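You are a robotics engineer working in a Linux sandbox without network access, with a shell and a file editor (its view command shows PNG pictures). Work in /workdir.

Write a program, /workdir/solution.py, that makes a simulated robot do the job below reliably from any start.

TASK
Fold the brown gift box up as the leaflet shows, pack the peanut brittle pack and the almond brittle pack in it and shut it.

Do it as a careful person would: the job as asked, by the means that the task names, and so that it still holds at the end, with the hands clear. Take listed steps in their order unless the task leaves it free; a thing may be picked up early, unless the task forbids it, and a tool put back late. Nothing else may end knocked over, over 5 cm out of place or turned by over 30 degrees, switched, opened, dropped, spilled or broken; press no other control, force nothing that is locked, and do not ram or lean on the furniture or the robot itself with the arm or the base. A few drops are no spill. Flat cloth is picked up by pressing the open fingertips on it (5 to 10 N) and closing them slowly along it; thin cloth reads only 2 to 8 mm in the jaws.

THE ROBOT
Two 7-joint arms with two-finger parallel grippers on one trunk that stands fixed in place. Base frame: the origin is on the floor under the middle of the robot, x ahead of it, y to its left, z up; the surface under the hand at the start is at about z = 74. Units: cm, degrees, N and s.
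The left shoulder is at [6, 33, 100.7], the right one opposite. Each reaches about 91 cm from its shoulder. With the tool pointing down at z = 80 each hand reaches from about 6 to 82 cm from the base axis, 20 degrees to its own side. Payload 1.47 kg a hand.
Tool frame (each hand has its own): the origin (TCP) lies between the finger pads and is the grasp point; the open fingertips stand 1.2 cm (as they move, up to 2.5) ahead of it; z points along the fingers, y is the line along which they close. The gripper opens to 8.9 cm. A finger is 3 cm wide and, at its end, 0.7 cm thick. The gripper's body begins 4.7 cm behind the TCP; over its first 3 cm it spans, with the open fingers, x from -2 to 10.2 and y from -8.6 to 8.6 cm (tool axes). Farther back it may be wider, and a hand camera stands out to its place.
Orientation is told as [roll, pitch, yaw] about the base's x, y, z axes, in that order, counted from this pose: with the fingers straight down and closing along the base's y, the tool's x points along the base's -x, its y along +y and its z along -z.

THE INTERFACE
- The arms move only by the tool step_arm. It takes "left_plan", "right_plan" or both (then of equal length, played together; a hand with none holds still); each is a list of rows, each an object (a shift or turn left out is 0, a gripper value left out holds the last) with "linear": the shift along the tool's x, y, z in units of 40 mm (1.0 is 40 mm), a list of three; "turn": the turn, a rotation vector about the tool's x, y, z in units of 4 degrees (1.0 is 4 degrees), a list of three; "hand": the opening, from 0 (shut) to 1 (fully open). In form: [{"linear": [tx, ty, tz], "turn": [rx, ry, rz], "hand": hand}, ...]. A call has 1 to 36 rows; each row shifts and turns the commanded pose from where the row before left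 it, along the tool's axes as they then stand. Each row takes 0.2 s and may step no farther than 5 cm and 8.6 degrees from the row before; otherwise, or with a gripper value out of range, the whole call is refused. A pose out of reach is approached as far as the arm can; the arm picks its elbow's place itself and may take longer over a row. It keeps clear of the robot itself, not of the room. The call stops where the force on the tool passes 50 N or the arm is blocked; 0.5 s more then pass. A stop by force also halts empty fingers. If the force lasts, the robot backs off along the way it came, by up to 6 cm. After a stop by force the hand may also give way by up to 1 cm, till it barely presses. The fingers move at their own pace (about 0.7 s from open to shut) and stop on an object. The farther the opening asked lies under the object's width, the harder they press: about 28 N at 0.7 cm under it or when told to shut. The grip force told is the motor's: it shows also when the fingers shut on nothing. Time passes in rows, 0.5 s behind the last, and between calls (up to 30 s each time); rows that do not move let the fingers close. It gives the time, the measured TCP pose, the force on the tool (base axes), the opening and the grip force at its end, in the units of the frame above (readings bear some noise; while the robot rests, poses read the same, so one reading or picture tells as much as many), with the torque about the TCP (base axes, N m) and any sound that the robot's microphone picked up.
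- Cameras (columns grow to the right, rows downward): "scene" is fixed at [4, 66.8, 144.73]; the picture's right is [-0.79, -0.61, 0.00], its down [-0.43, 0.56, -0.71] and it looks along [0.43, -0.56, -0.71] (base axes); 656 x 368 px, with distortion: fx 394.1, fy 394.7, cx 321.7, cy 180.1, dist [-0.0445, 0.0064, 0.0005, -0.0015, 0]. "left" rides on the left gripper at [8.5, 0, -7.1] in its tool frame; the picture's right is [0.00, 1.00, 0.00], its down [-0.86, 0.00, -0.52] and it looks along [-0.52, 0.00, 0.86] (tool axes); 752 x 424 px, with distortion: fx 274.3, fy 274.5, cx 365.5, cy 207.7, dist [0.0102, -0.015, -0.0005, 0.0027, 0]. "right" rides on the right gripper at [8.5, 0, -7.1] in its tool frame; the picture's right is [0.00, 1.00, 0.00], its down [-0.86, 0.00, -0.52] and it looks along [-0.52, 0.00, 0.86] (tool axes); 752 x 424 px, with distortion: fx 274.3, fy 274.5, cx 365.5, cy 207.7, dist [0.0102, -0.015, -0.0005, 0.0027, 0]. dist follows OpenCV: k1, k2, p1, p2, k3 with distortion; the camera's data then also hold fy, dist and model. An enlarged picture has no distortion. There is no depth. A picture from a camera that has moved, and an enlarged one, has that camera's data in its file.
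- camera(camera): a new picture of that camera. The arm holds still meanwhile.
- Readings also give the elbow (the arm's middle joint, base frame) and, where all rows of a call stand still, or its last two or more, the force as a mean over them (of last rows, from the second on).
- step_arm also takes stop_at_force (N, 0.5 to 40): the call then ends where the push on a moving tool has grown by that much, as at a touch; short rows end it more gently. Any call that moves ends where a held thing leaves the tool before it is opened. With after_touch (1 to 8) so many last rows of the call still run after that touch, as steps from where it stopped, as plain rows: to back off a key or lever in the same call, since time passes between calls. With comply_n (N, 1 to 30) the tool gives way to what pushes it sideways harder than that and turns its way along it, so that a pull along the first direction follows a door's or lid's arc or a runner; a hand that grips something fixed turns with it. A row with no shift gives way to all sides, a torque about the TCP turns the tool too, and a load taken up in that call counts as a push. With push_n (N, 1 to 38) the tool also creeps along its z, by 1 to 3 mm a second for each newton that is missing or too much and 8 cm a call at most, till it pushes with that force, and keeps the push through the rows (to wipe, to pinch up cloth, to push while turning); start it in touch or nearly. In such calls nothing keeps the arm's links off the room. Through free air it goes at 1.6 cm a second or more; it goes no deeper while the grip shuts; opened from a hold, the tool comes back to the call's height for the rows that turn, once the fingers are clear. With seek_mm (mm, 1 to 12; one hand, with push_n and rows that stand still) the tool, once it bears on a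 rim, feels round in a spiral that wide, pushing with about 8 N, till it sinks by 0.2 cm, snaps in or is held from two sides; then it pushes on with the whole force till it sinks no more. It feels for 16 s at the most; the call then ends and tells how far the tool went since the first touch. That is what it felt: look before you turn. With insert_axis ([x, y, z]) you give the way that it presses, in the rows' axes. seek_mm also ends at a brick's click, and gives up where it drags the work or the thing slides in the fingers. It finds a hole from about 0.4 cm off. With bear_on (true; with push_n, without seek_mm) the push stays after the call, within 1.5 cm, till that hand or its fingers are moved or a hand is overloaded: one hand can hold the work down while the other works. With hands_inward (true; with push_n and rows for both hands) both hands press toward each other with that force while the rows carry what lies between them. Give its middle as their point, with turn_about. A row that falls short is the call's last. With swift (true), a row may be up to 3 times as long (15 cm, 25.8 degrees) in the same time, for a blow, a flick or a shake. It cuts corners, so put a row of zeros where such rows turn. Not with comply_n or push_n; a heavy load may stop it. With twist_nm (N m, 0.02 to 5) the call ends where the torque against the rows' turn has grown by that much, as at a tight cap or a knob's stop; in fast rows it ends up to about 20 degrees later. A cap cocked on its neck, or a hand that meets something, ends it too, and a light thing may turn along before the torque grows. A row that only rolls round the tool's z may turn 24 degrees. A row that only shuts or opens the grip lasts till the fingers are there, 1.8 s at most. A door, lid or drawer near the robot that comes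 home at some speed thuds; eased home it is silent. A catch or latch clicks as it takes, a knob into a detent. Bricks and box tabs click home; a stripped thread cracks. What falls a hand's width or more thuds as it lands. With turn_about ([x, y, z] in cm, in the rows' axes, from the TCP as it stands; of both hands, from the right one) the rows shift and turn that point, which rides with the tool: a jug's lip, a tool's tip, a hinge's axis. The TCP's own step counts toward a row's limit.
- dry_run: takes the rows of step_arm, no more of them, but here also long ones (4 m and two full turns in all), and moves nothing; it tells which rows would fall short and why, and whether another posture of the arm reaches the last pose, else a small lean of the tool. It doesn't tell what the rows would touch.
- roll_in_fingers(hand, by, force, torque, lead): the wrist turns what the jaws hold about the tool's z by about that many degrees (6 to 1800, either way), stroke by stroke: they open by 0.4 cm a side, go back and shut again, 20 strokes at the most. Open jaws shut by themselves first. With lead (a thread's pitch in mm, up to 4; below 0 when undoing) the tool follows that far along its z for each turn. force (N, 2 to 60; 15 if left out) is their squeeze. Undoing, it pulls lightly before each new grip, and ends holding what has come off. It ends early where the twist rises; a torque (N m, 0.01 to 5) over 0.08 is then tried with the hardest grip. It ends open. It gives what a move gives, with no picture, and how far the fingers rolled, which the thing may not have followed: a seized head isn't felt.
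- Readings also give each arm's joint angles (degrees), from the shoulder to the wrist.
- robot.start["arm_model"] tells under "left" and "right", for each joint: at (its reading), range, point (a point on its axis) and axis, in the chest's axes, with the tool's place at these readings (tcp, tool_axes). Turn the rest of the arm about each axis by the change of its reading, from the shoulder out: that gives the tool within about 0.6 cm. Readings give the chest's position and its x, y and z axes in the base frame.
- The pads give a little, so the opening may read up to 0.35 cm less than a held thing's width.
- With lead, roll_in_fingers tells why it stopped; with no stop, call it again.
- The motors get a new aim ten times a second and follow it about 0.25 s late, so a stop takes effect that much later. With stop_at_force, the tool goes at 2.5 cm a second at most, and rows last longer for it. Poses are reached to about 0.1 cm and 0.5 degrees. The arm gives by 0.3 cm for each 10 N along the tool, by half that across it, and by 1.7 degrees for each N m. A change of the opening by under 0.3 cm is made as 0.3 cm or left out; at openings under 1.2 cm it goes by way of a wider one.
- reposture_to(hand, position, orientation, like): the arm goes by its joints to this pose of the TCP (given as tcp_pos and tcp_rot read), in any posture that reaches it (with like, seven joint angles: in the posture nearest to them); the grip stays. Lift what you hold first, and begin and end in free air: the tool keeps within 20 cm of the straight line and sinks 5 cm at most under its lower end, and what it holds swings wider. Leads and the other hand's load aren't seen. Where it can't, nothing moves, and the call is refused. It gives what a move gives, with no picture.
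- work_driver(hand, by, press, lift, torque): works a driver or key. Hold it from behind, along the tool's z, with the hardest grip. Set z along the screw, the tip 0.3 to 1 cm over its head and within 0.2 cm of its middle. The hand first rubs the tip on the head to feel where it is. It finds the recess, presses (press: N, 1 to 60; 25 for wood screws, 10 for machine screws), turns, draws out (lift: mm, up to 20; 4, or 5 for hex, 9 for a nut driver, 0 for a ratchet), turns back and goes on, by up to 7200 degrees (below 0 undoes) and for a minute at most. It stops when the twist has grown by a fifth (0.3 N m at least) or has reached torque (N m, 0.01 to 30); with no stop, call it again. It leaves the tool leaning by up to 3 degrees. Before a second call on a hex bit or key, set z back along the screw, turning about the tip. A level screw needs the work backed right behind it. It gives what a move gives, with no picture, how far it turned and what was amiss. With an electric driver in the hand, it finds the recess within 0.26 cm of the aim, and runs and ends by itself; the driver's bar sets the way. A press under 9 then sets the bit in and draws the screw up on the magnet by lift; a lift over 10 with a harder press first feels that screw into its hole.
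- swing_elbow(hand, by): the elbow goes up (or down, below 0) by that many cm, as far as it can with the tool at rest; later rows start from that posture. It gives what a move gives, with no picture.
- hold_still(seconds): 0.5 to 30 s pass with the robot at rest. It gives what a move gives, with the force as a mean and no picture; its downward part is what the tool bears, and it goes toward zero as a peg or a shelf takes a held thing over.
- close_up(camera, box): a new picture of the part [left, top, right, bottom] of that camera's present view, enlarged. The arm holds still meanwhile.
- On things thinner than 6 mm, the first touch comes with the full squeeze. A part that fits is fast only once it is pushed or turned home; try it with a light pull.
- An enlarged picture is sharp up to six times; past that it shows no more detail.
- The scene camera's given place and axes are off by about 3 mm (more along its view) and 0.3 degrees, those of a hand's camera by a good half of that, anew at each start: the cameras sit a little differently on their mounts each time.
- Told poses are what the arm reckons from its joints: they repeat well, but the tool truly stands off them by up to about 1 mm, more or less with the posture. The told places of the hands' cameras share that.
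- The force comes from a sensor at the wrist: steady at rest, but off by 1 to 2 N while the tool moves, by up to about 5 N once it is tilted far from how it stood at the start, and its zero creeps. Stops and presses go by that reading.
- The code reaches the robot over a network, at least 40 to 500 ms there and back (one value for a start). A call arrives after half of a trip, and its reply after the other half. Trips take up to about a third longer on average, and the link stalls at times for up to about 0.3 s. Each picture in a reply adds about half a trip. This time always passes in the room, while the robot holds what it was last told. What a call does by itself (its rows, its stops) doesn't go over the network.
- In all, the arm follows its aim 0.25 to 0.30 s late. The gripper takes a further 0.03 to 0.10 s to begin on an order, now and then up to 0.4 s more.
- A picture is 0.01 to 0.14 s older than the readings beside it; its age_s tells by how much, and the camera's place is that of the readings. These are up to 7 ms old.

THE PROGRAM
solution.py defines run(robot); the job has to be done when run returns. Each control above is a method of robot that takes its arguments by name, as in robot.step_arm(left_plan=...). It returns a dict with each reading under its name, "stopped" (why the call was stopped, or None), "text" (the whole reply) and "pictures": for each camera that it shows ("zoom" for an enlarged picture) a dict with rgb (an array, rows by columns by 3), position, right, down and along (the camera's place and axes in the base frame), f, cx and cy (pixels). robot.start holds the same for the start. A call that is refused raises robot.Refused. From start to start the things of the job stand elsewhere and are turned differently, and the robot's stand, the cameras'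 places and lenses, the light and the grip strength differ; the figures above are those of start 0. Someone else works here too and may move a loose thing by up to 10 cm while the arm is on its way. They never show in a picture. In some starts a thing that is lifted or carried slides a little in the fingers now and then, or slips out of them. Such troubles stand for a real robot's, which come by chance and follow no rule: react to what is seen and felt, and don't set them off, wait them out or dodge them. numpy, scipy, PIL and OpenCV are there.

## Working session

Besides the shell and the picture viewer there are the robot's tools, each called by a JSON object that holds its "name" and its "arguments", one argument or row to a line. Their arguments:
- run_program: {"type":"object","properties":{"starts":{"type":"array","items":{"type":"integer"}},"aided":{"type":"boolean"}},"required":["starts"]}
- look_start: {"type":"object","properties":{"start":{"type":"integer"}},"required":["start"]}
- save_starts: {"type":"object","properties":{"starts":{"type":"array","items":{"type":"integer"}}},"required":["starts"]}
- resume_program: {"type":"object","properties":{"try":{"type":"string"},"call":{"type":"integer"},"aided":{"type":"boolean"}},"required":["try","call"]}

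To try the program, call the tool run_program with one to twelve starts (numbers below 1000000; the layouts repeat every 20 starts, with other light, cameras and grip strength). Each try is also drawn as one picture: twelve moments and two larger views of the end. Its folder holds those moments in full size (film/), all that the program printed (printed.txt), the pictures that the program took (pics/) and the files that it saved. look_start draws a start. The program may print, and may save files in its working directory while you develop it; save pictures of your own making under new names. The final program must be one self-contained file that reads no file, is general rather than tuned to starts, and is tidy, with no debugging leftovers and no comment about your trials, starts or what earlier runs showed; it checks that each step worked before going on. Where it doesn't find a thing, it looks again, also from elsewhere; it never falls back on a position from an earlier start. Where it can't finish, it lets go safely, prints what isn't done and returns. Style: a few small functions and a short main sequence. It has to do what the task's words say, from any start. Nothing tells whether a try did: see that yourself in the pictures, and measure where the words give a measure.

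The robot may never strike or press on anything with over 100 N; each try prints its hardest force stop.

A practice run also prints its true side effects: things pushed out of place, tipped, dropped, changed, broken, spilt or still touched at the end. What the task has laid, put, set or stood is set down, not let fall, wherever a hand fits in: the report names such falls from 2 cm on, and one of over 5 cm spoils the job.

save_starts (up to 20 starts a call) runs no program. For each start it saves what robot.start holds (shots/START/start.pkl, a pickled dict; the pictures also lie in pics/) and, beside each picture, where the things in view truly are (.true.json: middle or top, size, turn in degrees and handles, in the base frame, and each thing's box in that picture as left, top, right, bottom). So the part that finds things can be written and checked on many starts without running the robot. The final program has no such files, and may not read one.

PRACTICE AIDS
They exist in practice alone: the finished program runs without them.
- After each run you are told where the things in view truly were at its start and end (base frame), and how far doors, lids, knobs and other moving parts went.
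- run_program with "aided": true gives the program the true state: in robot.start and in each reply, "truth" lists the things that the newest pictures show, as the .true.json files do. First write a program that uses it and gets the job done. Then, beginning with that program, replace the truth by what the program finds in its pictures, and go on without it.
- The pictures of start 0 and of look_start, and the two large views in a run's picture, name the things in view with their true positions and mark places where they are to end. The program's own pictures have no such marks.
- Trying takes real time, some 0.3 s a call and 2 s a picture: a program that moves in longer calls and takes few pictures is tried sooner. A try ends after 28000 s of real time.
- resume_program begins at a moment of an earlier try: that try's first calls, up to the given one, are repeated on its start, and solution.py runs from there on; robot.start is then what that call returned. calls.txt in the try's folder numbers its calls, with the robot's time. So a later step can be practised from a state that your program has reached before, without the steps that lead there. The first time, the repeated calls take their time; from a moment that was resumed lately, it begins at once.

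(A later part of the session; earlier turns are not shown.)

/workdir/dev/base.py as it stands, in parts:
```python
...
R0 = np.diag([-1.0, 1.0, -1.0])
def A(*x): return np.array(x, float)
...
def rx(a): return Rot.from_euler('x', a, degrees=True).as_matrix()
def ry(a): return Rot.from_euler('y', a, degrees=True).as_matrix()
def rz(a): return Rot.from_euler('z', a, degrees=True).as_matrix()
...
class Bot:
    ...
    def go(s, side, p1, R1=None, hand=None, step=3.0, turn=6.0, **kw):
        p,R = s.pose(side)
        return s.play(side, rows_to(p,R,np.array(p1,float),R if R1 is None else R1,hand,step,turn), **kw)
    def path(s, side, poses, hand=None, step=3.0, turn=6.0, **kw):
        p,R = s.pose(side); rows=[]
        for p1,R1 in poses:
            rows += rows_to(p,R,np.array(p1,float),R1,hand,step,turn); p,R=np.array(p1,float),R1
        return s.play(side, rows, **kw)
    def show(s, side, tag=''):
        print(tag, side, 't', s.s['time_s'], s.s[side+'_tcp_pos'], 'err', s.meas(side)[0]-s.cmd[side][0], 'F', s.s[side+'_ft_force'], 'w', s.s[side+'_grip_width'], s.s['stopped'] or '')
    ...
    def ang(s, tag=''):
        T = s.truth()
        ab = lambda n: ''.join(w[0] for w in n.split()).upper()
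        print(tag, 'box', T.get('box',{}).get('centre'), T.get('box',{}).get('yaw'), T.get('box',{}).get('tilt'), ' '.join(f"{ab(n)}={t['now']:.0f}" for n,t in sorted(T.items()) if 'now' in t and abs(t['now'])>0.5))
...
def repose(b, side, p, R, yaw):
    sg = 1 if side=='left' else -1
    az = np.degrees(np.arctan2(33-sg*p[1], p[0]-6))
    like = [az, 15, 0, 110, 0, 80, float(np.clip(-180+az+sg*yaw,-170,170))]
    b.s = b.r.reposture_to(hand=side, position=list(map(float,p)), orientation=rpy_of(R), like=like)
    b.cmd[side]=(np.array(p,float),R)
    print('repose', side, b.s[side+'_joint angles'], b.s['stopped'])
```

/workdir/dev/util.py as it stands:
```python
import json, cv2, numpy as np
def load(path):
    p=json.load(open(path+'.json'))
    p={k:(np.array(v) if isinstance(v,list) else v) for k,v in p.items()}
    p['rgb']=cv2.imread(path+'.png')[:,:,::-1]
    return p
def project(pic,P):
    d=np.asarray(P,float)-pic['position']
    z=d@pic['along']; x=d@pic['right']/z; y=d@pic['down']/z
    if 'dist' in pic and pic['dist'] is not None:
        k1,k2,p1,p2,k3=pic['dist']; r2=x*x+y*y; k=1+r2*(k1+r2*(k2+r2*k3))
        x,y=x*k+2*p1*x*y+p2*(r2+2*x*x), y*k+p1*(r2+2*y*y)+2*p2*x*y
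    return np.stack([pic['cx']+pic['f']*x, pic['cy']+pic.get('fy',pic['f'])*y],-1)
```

{"name": "resume_program", "arguments": {
  "try": "runs/005_start0",
  "call": 4,
  "aided": true
}}

```text
start 0: the program ran to its end; ended at 58 s after 27 calls; force stops 0; side effects: gift box is still touched; picture: runs/008_start0/film.png
truly, at the start (base frame, cm): brown gift box middle [40.0, 13.7, 74.1], turned 7.0 degrees; peanut brittle pack middle [53.2, -29.4, 75.7], turned 146.0 degrees; brown gift box inside top [39.9, 13.8, 74.3], turned 7.0 degrees; almond brittle pack middle [45.4, -24.2, 75.7], turned 146.0 degrees; brown gift box right side middle [50.8, 15.1, 74.1], turned to 0.0 degrees (shut 90.0, open 0.0); brittle board middle [49.3, -26.8, 74.4], turned 146.0 degrees; brown gift box front wall middle [41.2, 3.8, 74.1], turned to -0.0 degrees (shut 90.0, open 0.0); brown gift box right front ear middle [52.1, 5.0, 74.1], turned to -0.0 degrees (shut 90.0, open 0.0); brown gift box wall top middle [41.6, 1.3, 74.1], turned to -0.0 degrees (shut 90.0, open 0.0); brown gift box inner wall middle [41.9, -1.3, 74.1], turned to 0.0 degrees (shut 90.0, open 0.0); brown gift box back wall middle [38.7, 23.5, 74.1], turned to -0.0 degrees (shut 90.0, open 0.0); brown gift box right back ear middle [49.5, 24.8, 74.1], turned to 0.0 degrees (shut 90.0, open 0.0); brown gift box left side middle [29.1, 12.3, 74.1], turned to 0.0 degrees (shut 90.0, open 0.0); brown gift box left front ear middle [30.5, 2.2, 74.1], turned to -0.0 degrees (shut 90.0, open 0.0); brown gift box left back ear middle [27.9, 22.1, 74.1], turned to 0.0 degrees (shut 90.0, open 0.0); brown gift box lid middle [37.5, 32.8, 74.1], turned to 0.0 degrees (shut 90.0, open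 0.0)
truly, at the end (base frame, cm): brown gift box middle [40.0, 13.5, 74.1], turned 6.0 degrees; almond brittle pack middle [45.4, -24.2, 75.7], turned 146.0 degrees; brown gift box back wall middle [39.0, 23.4, 74.1], turned to 0.0 degrees (shut 90.0, open 0.0); brown gift box right side middle [50.9, 14.7, 74.2], turned to 0.0 degrees (shut 90.0, open 0.0); brown gift box left back ear middle [28.2, 22.2, 74.2], turned to 0.0 degrees (shut 90.0, open 0.0); brown gift box left side middle [29.2, 12.4, 74.2], turned to 0.0 degrees (shut 90.0, open 0.0); brown gift box right front ear middle [51.9, 4.6, 74.2], turned to -0.0 degrees (shut 90.0, open 0.0); brown gift box right back ear middle [49.8, 24.5, 74.2], turned to 0.0 degrees (shut 90.0, open 0.0); brown gift box lid middle [38.0, 32.7, 74.2], turned to -0.0 degrees (shut 90.0, open 0.0); brown gift box left lid wing middle [28.1, 32.0, 74.2], turned to 0.0 degrees (shut 90.0, open 0.0); brown gift box front wall middle [41.1, 3.7, 74.2], turned to -0.0 degrees (shut 90.0, open 0.0); brown gift box wall top middle [41.3, 1.1, 74.2], turned to -0.0 degrees (shut 90.0, open 0.0); brown gift box right lid wing middle [47.8, 34.1, 74.2], turned to -0.0 degrees (shut 90.0, open 0.0); brown gift box left front ear middle [30.3, 2.3, 74.2], turned to 0.0 degrees (shut 90.0, open 0.0); brown gift box inner wall middle [41.6, -1.5, 74.2], turned to -0.0 degrees (shut 90.0, open 0.0); brown gift box lid flap middle [37.1, 41.6, 74.2], turned to 0.0 degrees (shut 90.0, open 0.0)
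truly, parts that move: brown gift box right side turns from 90 (shut) to 0 (open) degrees: 0 at the start, 0 to 6.4 on the way, 0 at the end; brown gift box front wall turns from 90 (shut) to 0 (open) degrees: -0 at the start, -0 to -0 on the way, -0 at the end; brown gift box right front ear turns from 90 (shut) to 0 (open) degrees: -0 at the start, -0 to -0 on the way, -0 at the end; brown gift box wall top turns from 90 (shut) to 0 (open) degrees: -0 at the start, -0 to -0 on the way, -0 at the end; brown gift box inner wall turns from 90 (shut) to 0 (open) degrees: 0 at the start, 0 to 0 on the way, -0 at the end; brown gift box back wall turns from 90 (shut) to 0 (open) degrees: -0 at the start, -0 to -0 on the way, 0 at the end; brown gift box right back ear turns from 90 (shut) to 0 (open) degrees: 0 at the start, 0 to 0 on the way, 0 at the end; brown gift box left side turns from 90 (shut) to 0 (open) degrees: 0 at the start, 0 to 0 on the way, 0 at the end
repose right [30.2, -3.4, -6.7, 115.3, -0.5, 68.3, 16.3] None
 right t 25.3 [55.89, 12.61, 76.45] err [ 0.03 -0.03  0.07] F [-0.5, -0.4, 1.9] w 0.0 
before box [40.1, 13.6, 74.1] 7.0 0 
 right t 27.8 [55.08, 12.52, 76.45] err [ 0.07 -0.02  0.07] F [1.2, -0.3, 1.9] w 0.0 
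pressed box [40.1, 13.6, 74.1] 7.0 0 
 right t 28.9 [54.98, 12.5, 76.44] err [ 0.17 -0.01  0.06] F [4.3, 1.4, 0.9] w 0.0 
pressed box [40.1, 13.6, 74.1] 7.0 0 
 right t 29.9 [54.96, 12.47, 76.44] err [ 0.29 -0.02  0.06] F [5.7, 1.2, 0.3] w 0.0 
pressed box [40.1, 13.6, 74.1] 7.0 0 
 right t 30.8 [54.89, 12.33, 76.45] err [ 0.37 -0.14  0.07] F [6.7, 0.6, 0.5] w 0.0 
pressed box [40.0, 13.6, 74.1] 7.0 0 
5 right t 32.0 [54.84, 12.24, 76.66] err [ 0.34 -0.23 -0.12] F [7.0, 0.1, -1.1] w 0.0 
 box [40.0, 13.5, 74.1] 7.0 0 RS=3
10 right t 33.1 [54.77, 12.15, 76.96] err [ 0.31 -0.31 -0.17] F [6.9, -0.5, -1.8] w 0.0 
 box [39.9, 13.5, 74.1] 6.0 0 RS=6
20 right t 34.5 [54.33, 12.36, 77.75] err [ 0.06 -0.08 -0.07] F [0.2, -0.1, -0.2] w 0.0 
 box [39.9, 13.5, 74.1] 6.0 0 
30 right t 36.2 [54.04, 12.38, 78.44] err [ 0.06 -0.02 -0.02] F [-0.1, 0.0, -0.4] w 0.0 
 box [39.9, 13.5, 74.1] 6.0 0 
45 right t 37.8 [53.04, 12.27, 78.97] err [ 0.02 -0.01 -0.01] F [-0.1, 0.0, -0.2] w 0.0 
 box [39.9, 13.5, 74.1] 6.0 0 
60 right t 39.3 [52.29, 12.19, 79.58] err [0.01 0.   0.03] F [-0.1, 0.0, -0.3] w 0.0 
 box [40.0, 13.5, 74.1] 6.0 0 
75 right t 40.9 [51.39, 12.04, 79.92] err [-0.03 -0.04  0.01] F [0.2, 0.0, -0.2] w 0.0 
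 box [40.0, 13.5, 74.1] 6.0 0 
90 right t 42.4 [50.5, 11.97, 80.05] err [0.   0.01 0.02] F [0.3, 0.2, -0.2] w 0.0 
 box [40.0, 13.5, 74.1] 6.0 0 
105 right t 44.3 [49.56, 11.84, 79.86] err [-0.02  0.   -0.05] F [0.2, 0.0, -0.4] w 0.0 
 box [40.0, 13.5, 74.1] 6.0 0 
120 right t 45.9 [48.7, 11.78, 79.55] err [-0.01  0.05  0.  ] F [0.3, 0.2, -0.2] w 0.0 
 box [40.0, 13.5, 74.1] 6.0 0 
released box [40.0, 13.5, 74.1] 6.0 0 
pic box [40.0, 13.5, 74.1] 6.0 0 
wait box [40.0, 13.5, 74.1] 6.0 0 
wait box [40.0, 13.5, 74.1] 6.0 0
```

```bash
cd /workdir; ls runs/008_start0/pics; python3 -c "
import cv2,glob,numpy as np
f=sorted(glob.glob('runs/008_start0/pics/*left.png'))[1:3]+sorted(glob.glob('runs/008_start0/pics/*zoom.png'))+sorted(glob.glob('runs/007_start0/pics/*left.png'))[1:2]
print(f)
I=[cv2.resize(cv2.imread(x),(752,424)) for x in f]
a=np.vstack([np.hstack(I[:2]),np.hstack(I[2:4])])
cv2.imwrite('dev/a.jpg',(255*(a/255.)**0.55).astype(np.uint8))
"
```

```text
014_left.json
014_left.png
015_zoom.json
015_zoom.png
024_left.json
024_left.png
032_left.json
032_left.png
037_scene.json
037_scene.png
['runs/008_start0/pics/024_left.png', 'runs/008_start0/pics/032_left.png', 'runs/008_start0/pics/015_zoom.png', 'runs/007_start0/pics/020_left.png']
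```

View /workdir/dev/a.jpg

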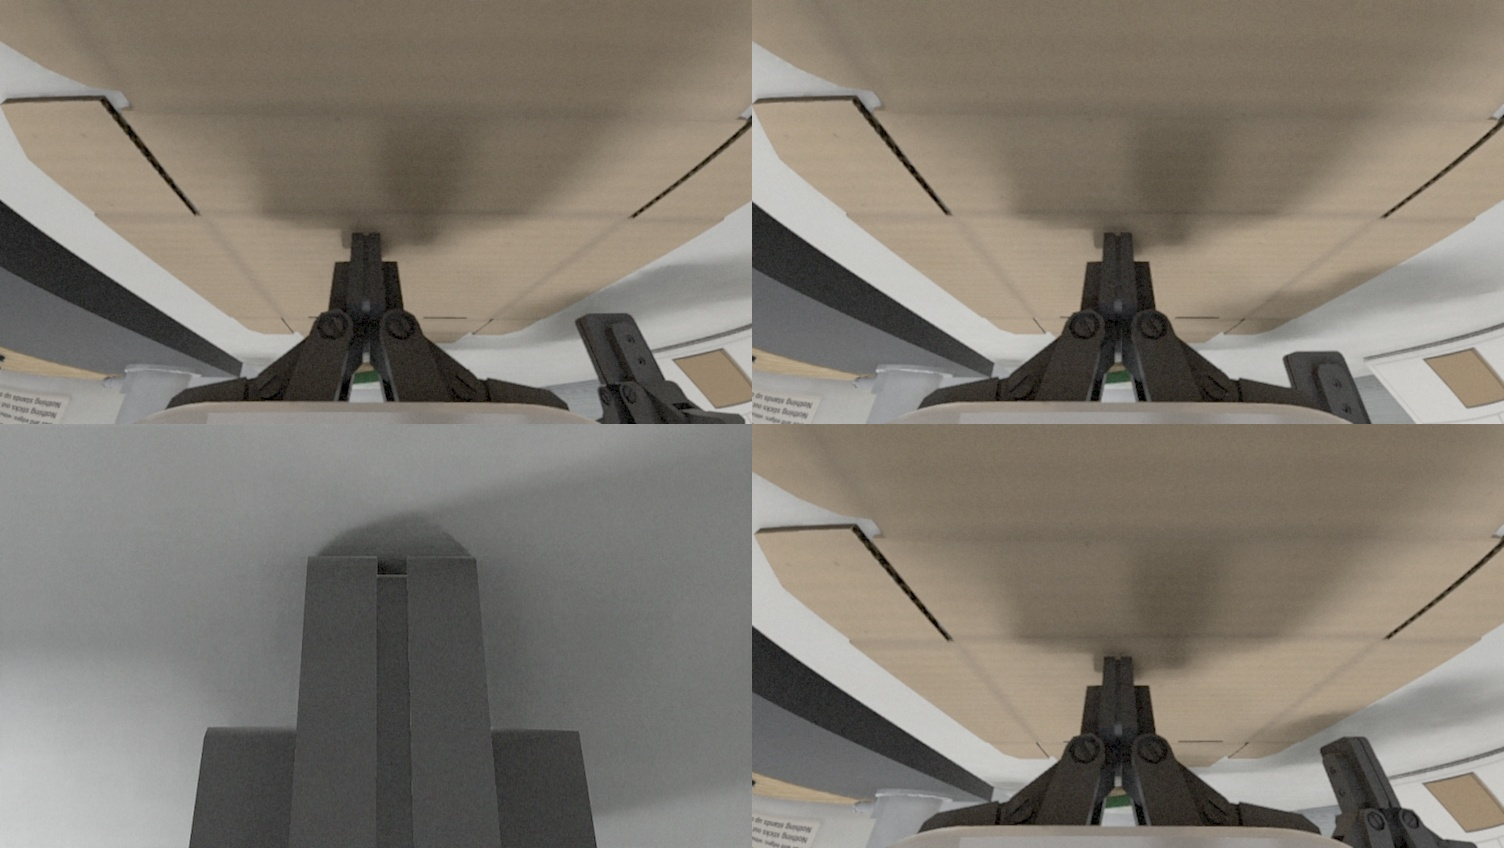

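```bash
cd /workdir; cat > dev/e1.py <<'E'
def run(robot):
    b = Bot(robot)
    B = rz(7.3); C = A(40,13.7,74)
    W = lambda u,v,z: C + B@A(u,v,z)
    RL = B@rx(-22)@rz(270)@R0
    repose(b,'left',W(-2,10,20),RL,277)
    tl = lambda tip: tip-RL[:,2]*1.23
    b.go('left', tl(W(-2.5,4,3)), RL)
    b.go('left', tl(W(-2.5,4,-0.15)), RL, step=0.4); b.show('left')
    RR = B@ry(-8)@rz(90)@R0
    print('lean', RR[:,2], RR[:,1])
    RR = B@ry(8)@rz(90)@R0
    sg = np.sign(RR[0,1])
    tcp = lambda tip: tip - RR[:,2]*1.23 - sg*RR[:,1]*4.44
    repose(b,'right',A(48,-15,100),RR,-263)
    b.go('right', tcp(W(14,-2.5,8)), RR)
    b.go('right', tcp(W(14,-2.5,0.8)), RR)
    b.go('right', tcp(W(14,-2.5,0.03)), RR, step=0.3); b.show('right')
    b.ang('before')
    b.go('right', tcp(W(12.6,-2.5,0.03)), RR, step=0.3); b.show('right'); b.ang('pressed')
    def arc(ths, r):
        b.path('right', [(tcp(W(8.6+r*np.cos(t),-2.5,0.03+r*np.sin(t))),RR) for t in np.radians(ths)]); b.show('right',ths[-1]); b.ang()
    arc([4,8,12,16,20,25,30],3.9)
    robot.camera(camera='left')
    arc([35,40,45],3.8)
    arc([55,65],3.6)
    arc([75,85],3.6)
    robot.camera(camera='left')
    b.go('right', tcp(W(13,-2.5,7)), RR, step=1); b.ang('released')
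    for i in range(2):
        b.s=robot.hold_still(seconds=4); b.ang('wait')
E
cat dev/base.py dev/e1.py > solution.py
```

```text
(no output)
```

{"name": "run_program", "arguments": {
  "starts": [0],
  "aided": true
}}

```text
start 0: the program ran to its end; ended at 43 s after 17 calls; force stops 0; side effects: gift box is still touched; picture: runs/009_start0/film.png
truly, at the start (base frame, cm): brown gift box middle [40.0, 13.7, 74.1], turned 7.0 degrees; peanut brittle pack middle [53.2, -29.4, 75.7], turned 146.0 degrees; brown gift box inside top [39.9, 13.8, 74.3], turned 7.0 degrees; almond brittle pack middle [45.4, -24.2, 75.7], turned 146.0 degrees; brown gift box right side middle [50.8, 15.1, 74.1], turned to 0.0 degrees (shut 90.0, open 0.0); brittle board middle [49.3, -26.8, 74.4], turned 146.0 degrees; brown gift box front wall middle [41.2, 3.8, 74.1], turned to -0.0 degrees (shut 90.0, open 0.0); brown gift box right front ear middle [52.1, 5.0, 74.1], turned to -0.0 degrees (shut 90.0, open 0.0); brown gift box wall top middle [41.6, 1.3, 74.1], turned to -0.0 degrees (shut 90.0, open 0.0); brown gift box inner wall middle [41.9, -1.3, 74.1], turned to 0.0 degrees (shut 90.0, open 0.0); brown gift box back wall middle [38.7, 23.5, 74.1], turned to -0.0 degrees (shut 90.0, open 0.0); brown gift box right back ear middle [49.5, 24.8, 74.1], turned to 0.0 degrees (shut 90.0, open 0.0); brown gift box left side middle [29.1, 12.3, 74.1], turned to 0.0 degrees (shut 90.0, open 0.0); brown gift box left front ear middle [30.5, 2.2, 74.1], turned to -0.0 degrees (shut 90.0, open 0.0); brown gift box left back ear middle [27.9, 22.1, 74.1], turned to 0.0 degrees (shut 90.0, open 0.0); brown gift box lid middle [37.5, 32.8, 74.1], turned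 to 0.0 degrees (shut 90.0, open 0.0)
truly, at the end (base frame, cm): brown gift box middle [40.2, 13.5, 74.1], turned 7.0 degrees; peanut brittle pack middle [53.2, -29.4, 75.7], turned 146.0 degrees; brown gift box inside top [40.1, 13.7, 74.3], turned 7.0 degrees; almond brittle pack middle [45.4, -24.2, 75.7], turned 146.0 degrees; brown gift box back wall middle [39.0, 23.4, 74.1], turned to 0.0 degrees (shut 90.0, open 0.0); brown gift box right side middle [51.0, 14.8, 74.5], turned to 8.2 degrees (shut 90.0, open 0.0); brown gift box left side middle [29.3, 12.2, 74.2], turned to 0.0 degrees (shut 90.0, open 0.0); brown gift box left back ear middle [28.2, 22.0, 74.2], turned to 0.0 degrees (shut 90.0, open 0.0); brown gift box right front ear middle [52.2, 4.7, 74.5], turned to -0.0 degrees (shut 90.0, open 0.0); brown gift box front wall middle [41.4, 3.7, 74.2], turned to -0.0 degrees (shut 90.0, open 0.0); brown gift box right back ear middle [49.8, 24.6, 74.5], turned to 0.0 degrees (shut 90.0, open 0.0); brown gift box lid middle [37.8, 32.7, 74.2], turned to -0.0 degrees (shut 90.0, open 0.0); brown gift box wall top middle [41.7, 1.1, 74.2], turned to -0.0 degrees (shut 90.0, open 0.0); brown gift box left front ear middle [30.6, 2.1, 74.2], turned to -0.0 degrees (shut 90.0, open 0.0); brown gift box left lid wing middle [28.0, 31.8, 74.2], turned to 0.0 degrees (shut 90.0, open 0.0); brown gift box inner wall middle [42.0, -1.4, 74.2], turned to -0.0 degrees (shut 90.0, open 0.0)
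truly, parts that move: brown gift box right side turns from 90 (shut) to 0 (open) degrees: 0 at the start, 0 to 27.1 on the way, 8.2 at the end; brown gift box front wall turns from 90 (shut) to 0 (open) degrees: -0 at the start, -0 to -0 on the way, -0 at the end; brown gift box right front ear turns from 90 (shut) to 0 (open) degrees: -0 at the start, -0 to -0 on the way, -0 at the end; brown gift box wall top turns from 90 (shut) to 0 (open) degrees: -0 at the start, -0 to -0 on the way, -0 at the end; brown gift box inner wall turns from 90 (shut) to 0 (open) degrees: 0 at the start, 0 to 0 on the way, -0 at the end; brown gift box back wall turns from 90 (shut) to 0 (open) degrees: -0 at the start, -0 to -0 on the way, 0 at the end; brown gift box right back ear turns from 90 (shut) to 0 (open) degrees: 0 at the start, 0 to 0 on the way, 0 at the end; brown gift box left side turns from 90 (shut) to 0 (open) degrees: 0 at the start, 0 to 0 on the way, 0 at the end
repose left [3.8, -32.2, 0.6, 153.7, 26.5, 56.6, 87.2] None
 left t 9.8 [37.03, 17.74, 75.92] err [ 0.08 -0.07  0.93] F [-8.6, 0.9, 32.0] w 8.93 
lean [ 0.14  0.02 -0.99] [-0.98 -0.13 -0.14]
repose right [35.8, 2.7, -14.0, 107.1, 2.8, 78.0, 103.6] None
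 right t 22.6 [50.05, 12.45, 75.96] err [ 0.04 -0.01  0.09] F [0.0, -0.7, 0.3] w 8.87 
before box [40.1, 13.6, 74.1] 7.0 0 
 right t 24.4 [49.14, 12.25, 76.09] err [ 0.52 -0.03  0.22] F [7.3, 1.7, -0.3] w 8.87 
pressed box [40.1, 13.6, 74.1] 7.0 0 RS=3
30 right t 26.5 [48.58, 12.04, 77.97] err [ 0.57 -0.17  0.15] F [7.5, 0.8, -1.3] w 8.93 
 box [40.0, 13.5, 74.1] 7.0 0 RS=27
45 right t 29.0 [47.33, 12.05, 78.5] err [ 0.01 -0.07 -0.05] F [-0.1, -0.6, 0.0] w 8.87 
 box [40.1, 13.5, 74.1] 7.0 0 RS=8
65 right t 30.1 [46.16, 11.88, 79.02] err [-0.01 -0.09 -0.11] F [0.1, -0.5, 0.1] w 8.87 
 box [40.1, 13.5, 74.1] 7.0 0 RS=8
85 right t 31.3 [44.93, 11.75, 79.31] err [-0.04 -0.07 -0.14] F [-0.3, -0.9, -0.2] w 8.87 
 box [40.1, 13.5, 74.1] 7.0 0 RS=8
released box [40.1, 13.5, 74.1] 7.0 0 RS=8
wait box [40.1, 13.5, 74.1] 7.0 0 RS=8
wait box [40.2, 13.5, 74.1] 7.0 0 RS=8
```

```bash
cd /workdir/dev; cat > top.py <<'E'
from util import *
import pickle
S=3.4
y,x=np.meshgrid(np.arange(75,-50,-1/S),np.arange(95,10,-1/S))
P=np.stack([x,y,0*x+74],-1)
ims=[]
for i in range(20):
    s=pickle.load(open(f'../shots/{i}/start.pkl','rb'))
    p=s['pictures']['scene']; m=project(p,P).astype(np.float32)
    im=cv2.remap(p['rgb'],m[...,0],m[...,1],cv2.INTER_LINEAR)[:,:,::-1].copy()
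    for k in range(20,91,10): cv2.line(im,(0,int((95-k)*S)),(999,int((95-k)*S)),(255,255,0) if k==50 else (160,90,0),1)
    for k in range(-40,71,20): cv2.line(im,(int((75-k)*S),0),(int((75-k)*S),999),(255,255,0) if k==0 else (160,90,0),1)
    cv2.putText(im,str(i),(5,25),0,0.9,(0,255,255),2)
    ims.append(im)
cv2.imwrite('a.jpg',np.vstack([np.hstack(ims[r*4:r*4+4]) for r in range(5)]))
E
python3 top.py
```

```text
(no output)
```

View /workdir/dev/a.jpg

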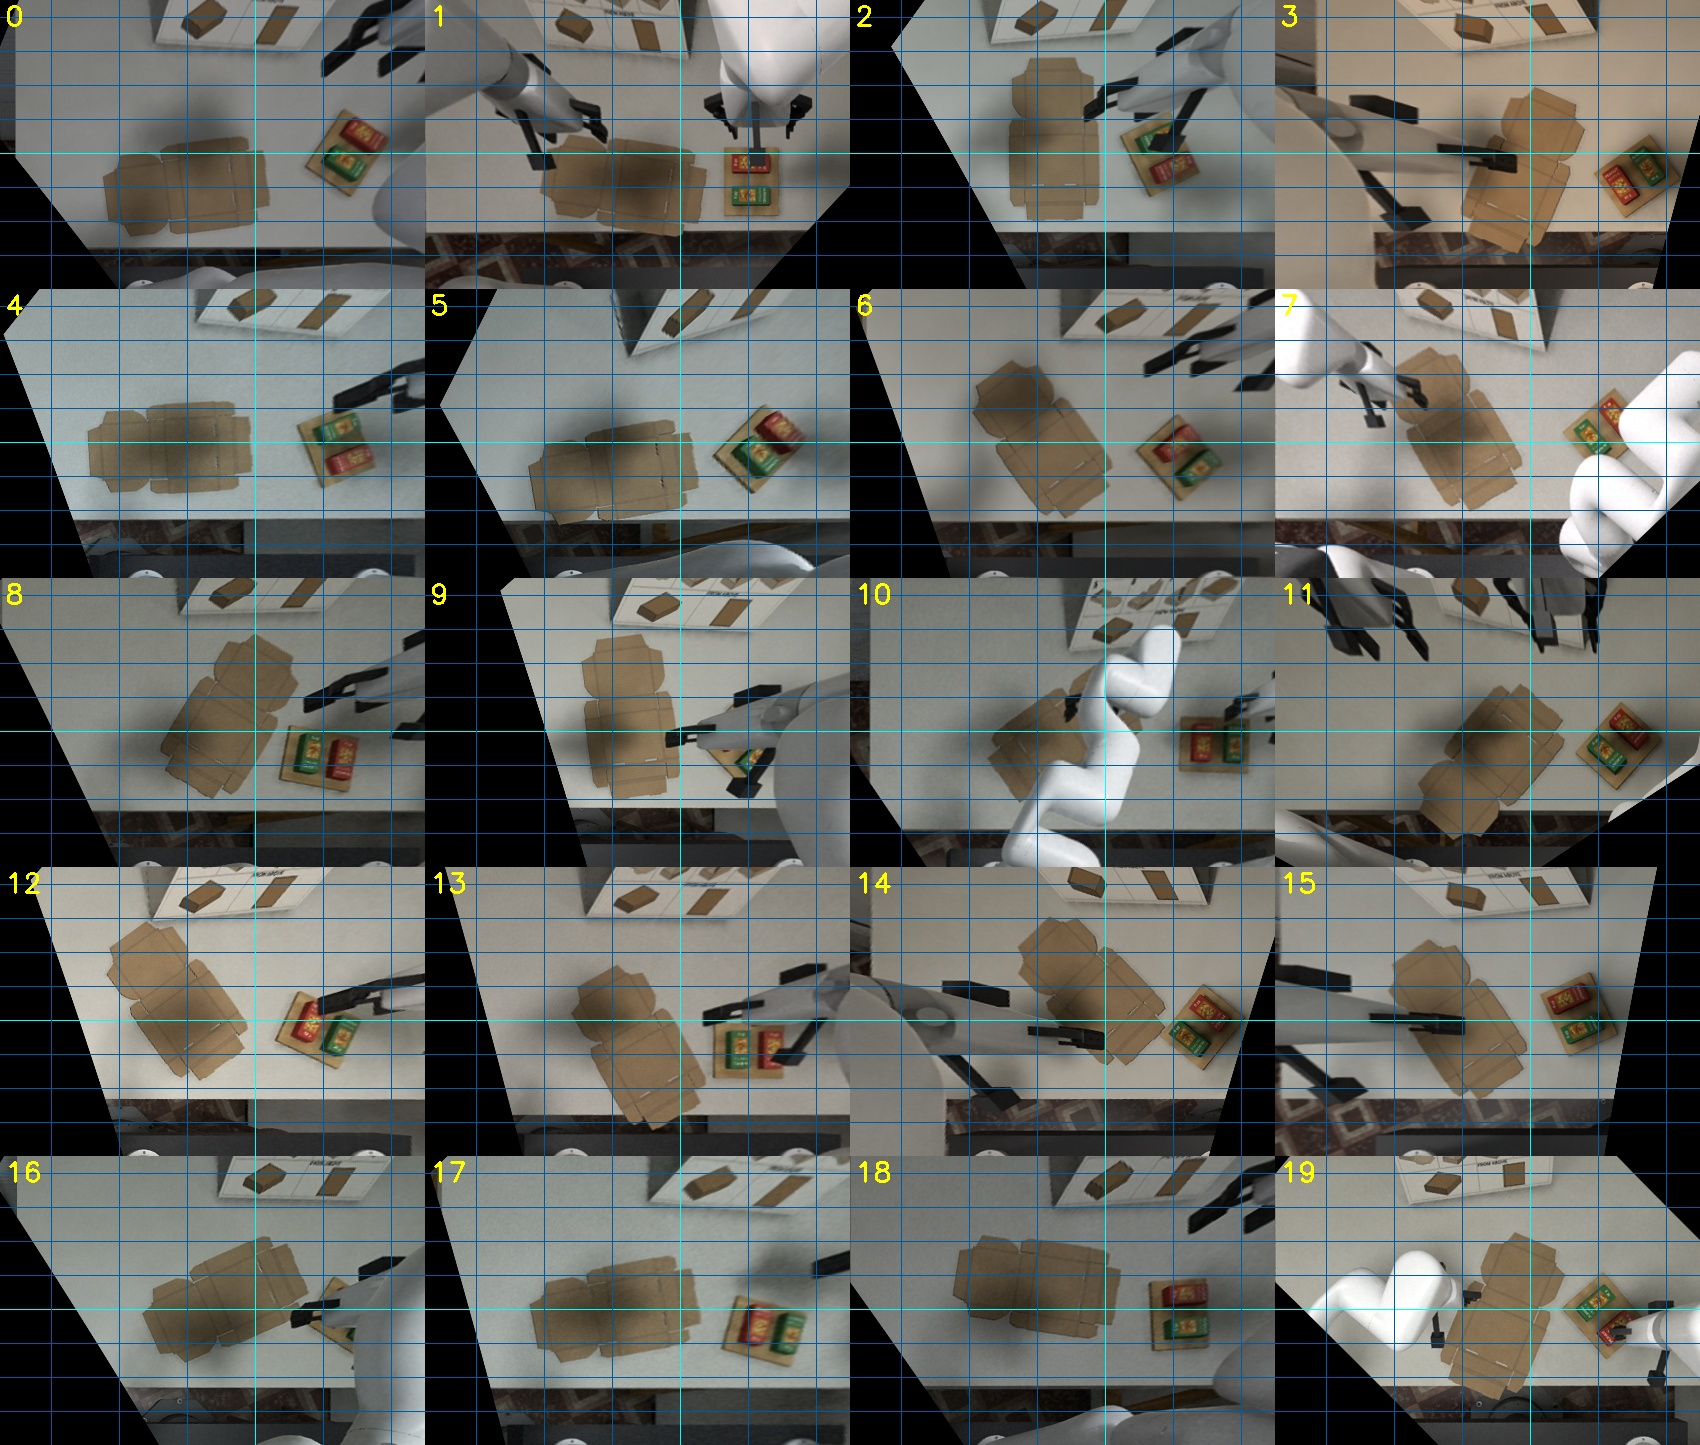

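```bash
cd /workdir; cat > dev/core.py <<'E'
import numpy as np
import cv2
from scipy.spatial.transform import Rotation

DOWN = np.diag([-1.0, 1.0, -1.0])
FULL = 8.87
TABLE = 74.0


class Trouble(Exception):
    """A step could not be done."""


def vec(*values):
    return np.array(values, float)


def turn(axis, degrees):
    return Rotation.from_euler(axis, degrees, degrees=True).as_matrix()


def tool(yaw, roll=0.0, pitch=0.0):
    """Fingers down, turned by yaw, then the hand leant toward -y (roll) and +x (pitch)."""
    return turn('y', pitch) @ turn('x', roll) @ turn('z', yaw) @ DOWN


def tip_reach(width):
    """How far the fingertips stand ahead of the TCP at this opening."""
    return np.sqrt(30.25 - (width / 2 - 0.89) ** 2) - 2.98


class Frame:
    """A place and heading on the table."""

    def __init__(self, x, y, yaw):
        self.origin, self.yaw, self.axes = vec(x, y, TABLE), yaw, turn('z', yaw)

    def point(self, p):
        return self.origin + np.asarray(p, float) @ self.axes.T

    def local(self, p):
        return (np.asarray(p, float) - self.origin) @ self.axes

    def pose(self, tip, axes, width, pad=(0, 0, 0)):
        """The TCP pose that puts the fingertips' middle, or the edge of the pad facing `pad`, at tip."""
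        across = axes[:, 1] * np.sign(axes[:, 1] @ pad) * width / 2
        return self.point(np.asarray(tip, float) + across - axes[:, 2] * tip_reach(width)), self.axes @ axes


class Hand:
    """One arm, with the pose that it was last told."""

    def __init__(self, robot, side):
        self.robot, self.side, self.reply = robot, side, robot.start
        self.aim = self.measured()
        self.zero = vec(0, 0, 0)

    def read(self, name):
        return np.array(self.reply[f'{self.side}_{name}'], float)

    def measured(self):
        return self.read('tcp_pos'), Rotation.from_euler('xyz', self.read('tcp_rot'), degrees=True).as_matrix() @ DOWN

    def rows(self, poses, step, swing):
        rows, (p, axes) = [], self.aim
        for goal, goal_axes in poses:
            twist = Rotation.from_matrix(axes.T @ goal_axes).as_rotvec(degrees=True)
            n = int(max(np.linalg.norm(goal - p) / step, np.linalg.norm(twist) / swing) - 1e-6) + 1
            for i in range(n):
                now = axes @ Rotation.from_rotvec(twist * i / n, degrees=True).as_matrix()
                rows.append({'linear': ((goal - p) @ now / n / 4).tolist(), 'turn': (twist / n / 4).tolist()})
            p, axes = goal, goal_axes
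        return rows

    def move(self, *poses, step=3.5, swing=7.0, width=None, settle=0, **options):
        rows = self.rows(poses, step, swing) + [{}] * settle
        if width is not None:
            rows = [dict(row, hand=min(width / FULL, 1.0)) for row in rows]
        for i in range(0, len(rows), 36):
            self.reply = self.robot.step_arm(**{self.side + '_plan': rows[i:i + 36]}, **options)
            log(self)
            if self.reply['stopped'] or 'out of reach' in self.reply['text']:
                self.aim = self.measured()
                return False
        if poses:
            self.aim = poses[-1]
        return True

    def shift(self, *by, **options):
        return self.move((self.aim[0] + by, self.aim[1]), **options)

    def grip(self, width):
        self.move(width=width, settle=4)
        return float(self.read('grip_width'))

    def feel(self):
        self.move(settle=3)
        return self.read('ft_force') - self.zero

    def tare(self):
        self.zero = self.zero + self.feel()

    def swing_to(self, pose, yaw):
        """Go by the joints, elbow up, to a pose in free air; yaw tells how the wrist is to be wound."""
        p, axes = pose
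        sign = 1 if self.side == 'left' else -1
        bearing = np.degrees(np.arctan2(33 - sign * p[1], p[0] - 6))
        like = [bearing, 15, 0, 110, 0, 80, np.clip(bearing - 180 + sign * yaw, -170, 170)]
        rpy = Rotation.from_matrix(axes @ DOWN).as_euler('xyz', degrees=True)
        self.reply = self.robot.reposture_to(hand=self.side, position=p.tolist(), orientation=rpy.tolist(),
                                             like=[float(q) for q in like])
        log(self)
        self.aim = self.measured()
        self.move(pose)
E
cat > dev/dbg.py <<'E'

np.set_printoptions(precision=2, suppress=True, linewidth=200)
LAST = {}
NCALL = [0]
def log(h):
    r = h.reply; LAST['r'] = r; NCALL[0] += 1
    extra = [l for l in r['text'].split('\n') if any(k in l for k in ('reach','sound','click','heard','left the','slid'))]
    if (r['stopped'] and 'stop_at' not in str(r['stopped'])) or extra: print('   !!', r['time_s'], h.side, r['stopped'], extra)
def truth():
    t = LAST['r'].get('truth') or []
    if isinstance(t, dict): t = t['things']
    return {x['name'].replace('brown gift box','').strip() or 'box': x for x in t}
def true_frame():
    T = truth(); c = np.array(T['box']['centre'][:2]); yaw = T['box']['yaw']
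    if 'lid' in T and abs(T['lid']['now'])<40:
        d = np.array(T['lid']['pivot'][:2]) - c
        if 'front wall' in T: d = np.array(T['lid']['pivot'][:2]) - T['front wall']['pivot'][:2]
        yaw = (yaw + ((np.degrees(np.arctan2(d[1], d[0]))-90-yaw+180)%360-180)*0.6)
    return Frame(c[0], c[1], yaw)
def show(h, tag=''):
    T = truth(); ab = lambda n: ''.join(w[0] for w in n.split()).upper(); b = T.get('box', {})
    print(f"{tag:10s} t={h.reply['time_s']}", h.side[0], 'err', h.measured()[0]-h.aim[0], 'F', h.read('ft_force')-h.zero, 'w', h.read('grip_width'), '| box', b.get('centre'), b.get('yaw'), b.get('tilt'),
          ' '.join(f"{ab(n)}={t['now']:.0f}" for n,t in sorted(T.items()) if 'now' in t and abs(t['now'])>0.5))
def snap(robot, cam='scene', at=None, size=25):
    if at is None: LAST['r'] = robot.camera(camera=cam); return
    p = SCENE.setdefault('p', robot.start['pictures'].get('scene') or robot.camera(camera='scene')['pictures']['scene'])
    d = np.array(at)-p['position']; z = d@p['along']; c = p['cx']+p['f']*(d@p['right'])/z; r = p['cy']+p['f']*(d@p['down'])/z; s = size*p['f']/z
    robot.close_up(camera='scene', box=[int(max(0,c-s)),int(max(0,r-s*.56)),int(min(655,c+s)),int(min(367,r+s*.56))])
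SCENE = {}
E
cat > dev/e1.py <<'E'
def run(robot):
    L, R = Hand(robot,'left'), Hand(robot,'right'); LAST['r']=robot.start
    box = true_frame(); print(box.origin, box.yaw)
    ax = tool(90)
    L.swing_to(box.pose((0,0,18),ax,FULL), 90+box.yaw)
    L.move(box.pose((0,0,1.2),ax,FULL)); L.tare()
    L.move(box.pose((0,0,-0.1),ax,FULL), step=.5); show(L,'press')
    goal = Frame(47,20,0)
    L.move(goal.pose((0,0,-0.1),ax,FULL), step=1); show(L,'dragged')
    L.shift(0,0,10); show(L,'up')
    snap(robot)
E
cat dev/core.py dev/dbg.py dev/e1.py > solution.py
```

```text
(no output)
```

{"name": "run_program", "arguments": {
  "starts": [3],
  "aided": true
}}

```text
start 3: the program ran to its end; ended at 13 s after 8 calls; force stops 0; side effects: none; picture: runs/010_start3/film.png
truly, at the start (base frame, cm): brown gift box middle [39.5, 5.2, 74.1], turned -113.0 degrees; peanut brittle pack middle [40.6, -27.1, 75.7], turned -55.0 degrees; brown gift box inside top [39.7, 5.1, 74.3], turned -113.0 degrees; almond brittle pack middle [45.9, -34.8, 75.7], turned -55.0 degrees; brown gift box left side middle [43.9, 15.2, 74.1], turned to 0.0 degrees (shut 90.0, open 0.0); brown gift box left back ear middle [52.9, 11.3, 74.1], turned to 0.0 degrees (shut 90.0, open 0.0); brown gift box back wall middle [48.7, 1.3, 74.1], turned to -0.0 degrees (shut 90.0, open 0.0); brown gift box left front ear middle [34.5, 19.2, 74.1], turned to -0.0 degrees (shut 90.0, open 0.0); brown gift box front wall middle [30.4, 9.1, 74.1], turned to -0.0 degrees (shut 90.0, open 0.0); brown gift box wall top middle [28.0, 10.2, 74.1], turned to -0.0 degrees (shut 90.0, open 0.0); brown gift box left lid wing middle [61.5, 6.6, 74.1], turned to 0.0 degrees (shut 90.0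, open 0.0); brown gift box lid middle [57.3, -2.4, 74.1], turned to -0.0 degrees (shut 90.0, open 0.0); brown gift box right side middle [35.2, -4.8, 74.1], turned to 0.0 degrees (shut 90.0, open 0.0); brown gift box inner wall middle [25.7, 11.2, 74.1], turned to -0.0 degrees (shut 90.0, open 0.0); brown gift box right back ear middle [44.3, -8.7, 74.1], turned to 0.0 degrees (shut 90.0, open 0.0); brittle board middle [43.3, -31.0, 74.4], turned -55.0 degrees
truly, at the end (base frame, cm): brown gift box middle [45.6, 13.1, 74.2], turned -96.0 degrees; peanut brittle pack middle [40.6, -27.1, 75.7], turned -55.0 degrees; brown gift box inside top [45.8, 13.1, 74.3], turned -96.0 degrees; almond brittle pack middle [45.9, -34.8, 75.7], turned -55.0 degrees; brown gift box left side middle [46.7, 24.0, 74.2], turned to 0.0 degrees (shut 90.0, open 0.0); brown gift box left back ear middle [56.5, 23.0, 74.2], turned to 0.0 degrees (shut 90.0, open 0.0); brown gift box left front ear middle [36.6, 25.0, 74.2], turned to 0.0 degrees (shut 90.0, open 0.0); brown gift box back wall middle [55.5, 12.1, 74.2], turned to -0.0 degrees (shut 90.0, open 0.0); brown gift box front wall middle [35.7, 14.1, 74.2], turned to 0.0 degrees (shut 90.0, open 0.0); brown gift box wall top middle [33.2, 14.4, 74.2], turned to -0.0 degrees (shut 90.0, open 0.0); brown gift box inner wall middle [30.6, 14.7, 74.2], turned to -0.0 degrees (shut 90.0, open 0.0); brown gift box right side middle [44.5, 2.3, 74.2], turned to 0.0 degrees (shut 90.0, open 0.0); brown gift box left lid wing middle [66.1, 21.0, 74.2], turned to 0.0 degrees (shut 90.0, open 0.0); brown gift box lid middle [64.8, 11.2, 74.1], turned to 0.0 degrees (shut 90.0, open 0.0); brown gift box right back ear middle [54.3, 1.3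, 74.2], turned to 0.0 degrees (shut 90.0, open 0.0); brown gift box right front ear middle [34.4, 3.3, 74.2], turned to 0.0 degrees (shut 90.0, open 0.0)
truly, parts that move: brown gift box left side turns from 90 (shut) to 0 (open) degrees: 0 at the start, 0 to 0 on the way, 0 at the end; brown gift box left back ear turns from 90 (shut) to 0 (open) degrees: 0 at the start, 0 to 0 on the way, 0 at the end; brown gift box back wall turns from 90 (shut) to 0 (open) degrees: -0 at the start, -0 to -0 on the way, -0 at the end; brown gift box left front ear turns from 90 (shut) to 0 (open) degrees: -0 at the start, -0 to -0 on the way, 0 at the end; brown gift box front wall turns from 90 (shut) to 0 (open) degrees: -0 at the start, -0 to -0 on the way, 0 at the end; brown gift box wall top turns from 90 (shut) to 0 (open) degrees: -0 at the start, -0 to -0 on the way, -0 at the end; brown gift box left lid wing turns from 90 (shut) to 0 (open) degrees: 0 at the start, 0 to 0 on the way, 0 at the end; brown gift box lid turns from 90 (shut) to 0 (open) degrees: -0 at the start, -0 to -0 on the way, 0 at the end
[39.5  5.2 74. ] -113.11915430818891
press      t=7.2 l err [0.04 0.02 0.39] F [-1.2  3.1  9.4] w 8.93 | box [39.5, 5.2, 74.1] -113.0 0 
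dragged    t=11.5 l err [ 0.08 -0.06  0.21] F [-0.1 -2.5  7.2] w 9.04 | box [45.6, 13.1, 74.1] -96.0 0 
   !! 12.6 left stopped in row 3 (left hand): the held thing left the tool; the commanded pose is now the measured one ['stopped in row 3 (left hand): the held thing left the tool; the commanded pose is now the measured one']
up         t=12.6 l err [0. 0. 0.] F [ 0.6 -0.2  0.3] w 8.88 | box [45.6, 13.1, 74.2] -96.0 0
```

```bash
cd /workdir; cat > dev/e1.py <<'E'
def run(robot):
    L, R = Hand(robot,'left'), Hand(robot,'right'); LAST['r']=robot.start
    box = true_frame(); print(box.origin, box.yaw)
    ax = tool(90)
    L.swing_to(box.pose((0,0,18),ax,FULL), 90+box.yaw)
    def trial(at, w, depth, goal, tag, ax=ax):
        box = true_frame()
        L.move(box.pose((*at,2),ax,w), width=w, settle=2); L.tare()
        L.move(box.pose((*at,0.3-depth),ax,w), step=.5); show(L,tag)
        g = goal(box)
        n = 8
        c0, c1 = box.point((*at,0)), g.point((*at,0))
        def mid(k):
            yaw = box.yaw+(g.yaw-box.yaw)*k/n
            c = c0+(c1-c0)*k/n - turn('z',yaw)@vec(*at,0)
            return Frame(c[0],c[1],yaw).pose((*at,0.3-depth),ax,w)
        L.move(*[mid(k) for k in range(1,n+1)]); show(L,' dragged'); print('   want', g.origin, round(g.yaw,1), 'T', L.read('wrist_torque'))
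        L.shift(0,0,3) or L.shift(0,0,2)
    def sh(dx,dy,dyaw=0,about=(0,0)):
        def f(b):
            c = b.point((*about,0))+[dx,dy,0] - turn('z',b.yaw+dyaw)@vec(*about,0)
            return Frame(c[0],c[1],b.yaw+dyaw)
        return f
    trial((0,0),8.0,0.4,sh(5,0),'open')
    trial((0,0),0.0,0.4,sh(0,5),'shut')
    trial((0,0),8.0,0.4,sh(0,0,-20),'open rot')
    trial((10,20),7.0,0.4,sh(0,0,-20,(10,20)),'wing rot',tool(180))
    trial((10,20),7.0,0.4,sh(0,0,20,(0,5)),'wing arc',tool(180))
    trial((10.9,-10.1),4.0,0.4,sh(0,0,-20,(10.9,-10.1)),'ear rot',tool(180))
    trial((0,28),7.0,0.4,sh(0,0,20,(0,0)),'tuck arc',tool(270))
E
cat dev/core.py dev/dbg.py dev/e1.py > solution.py
```

```text
(no output)
```

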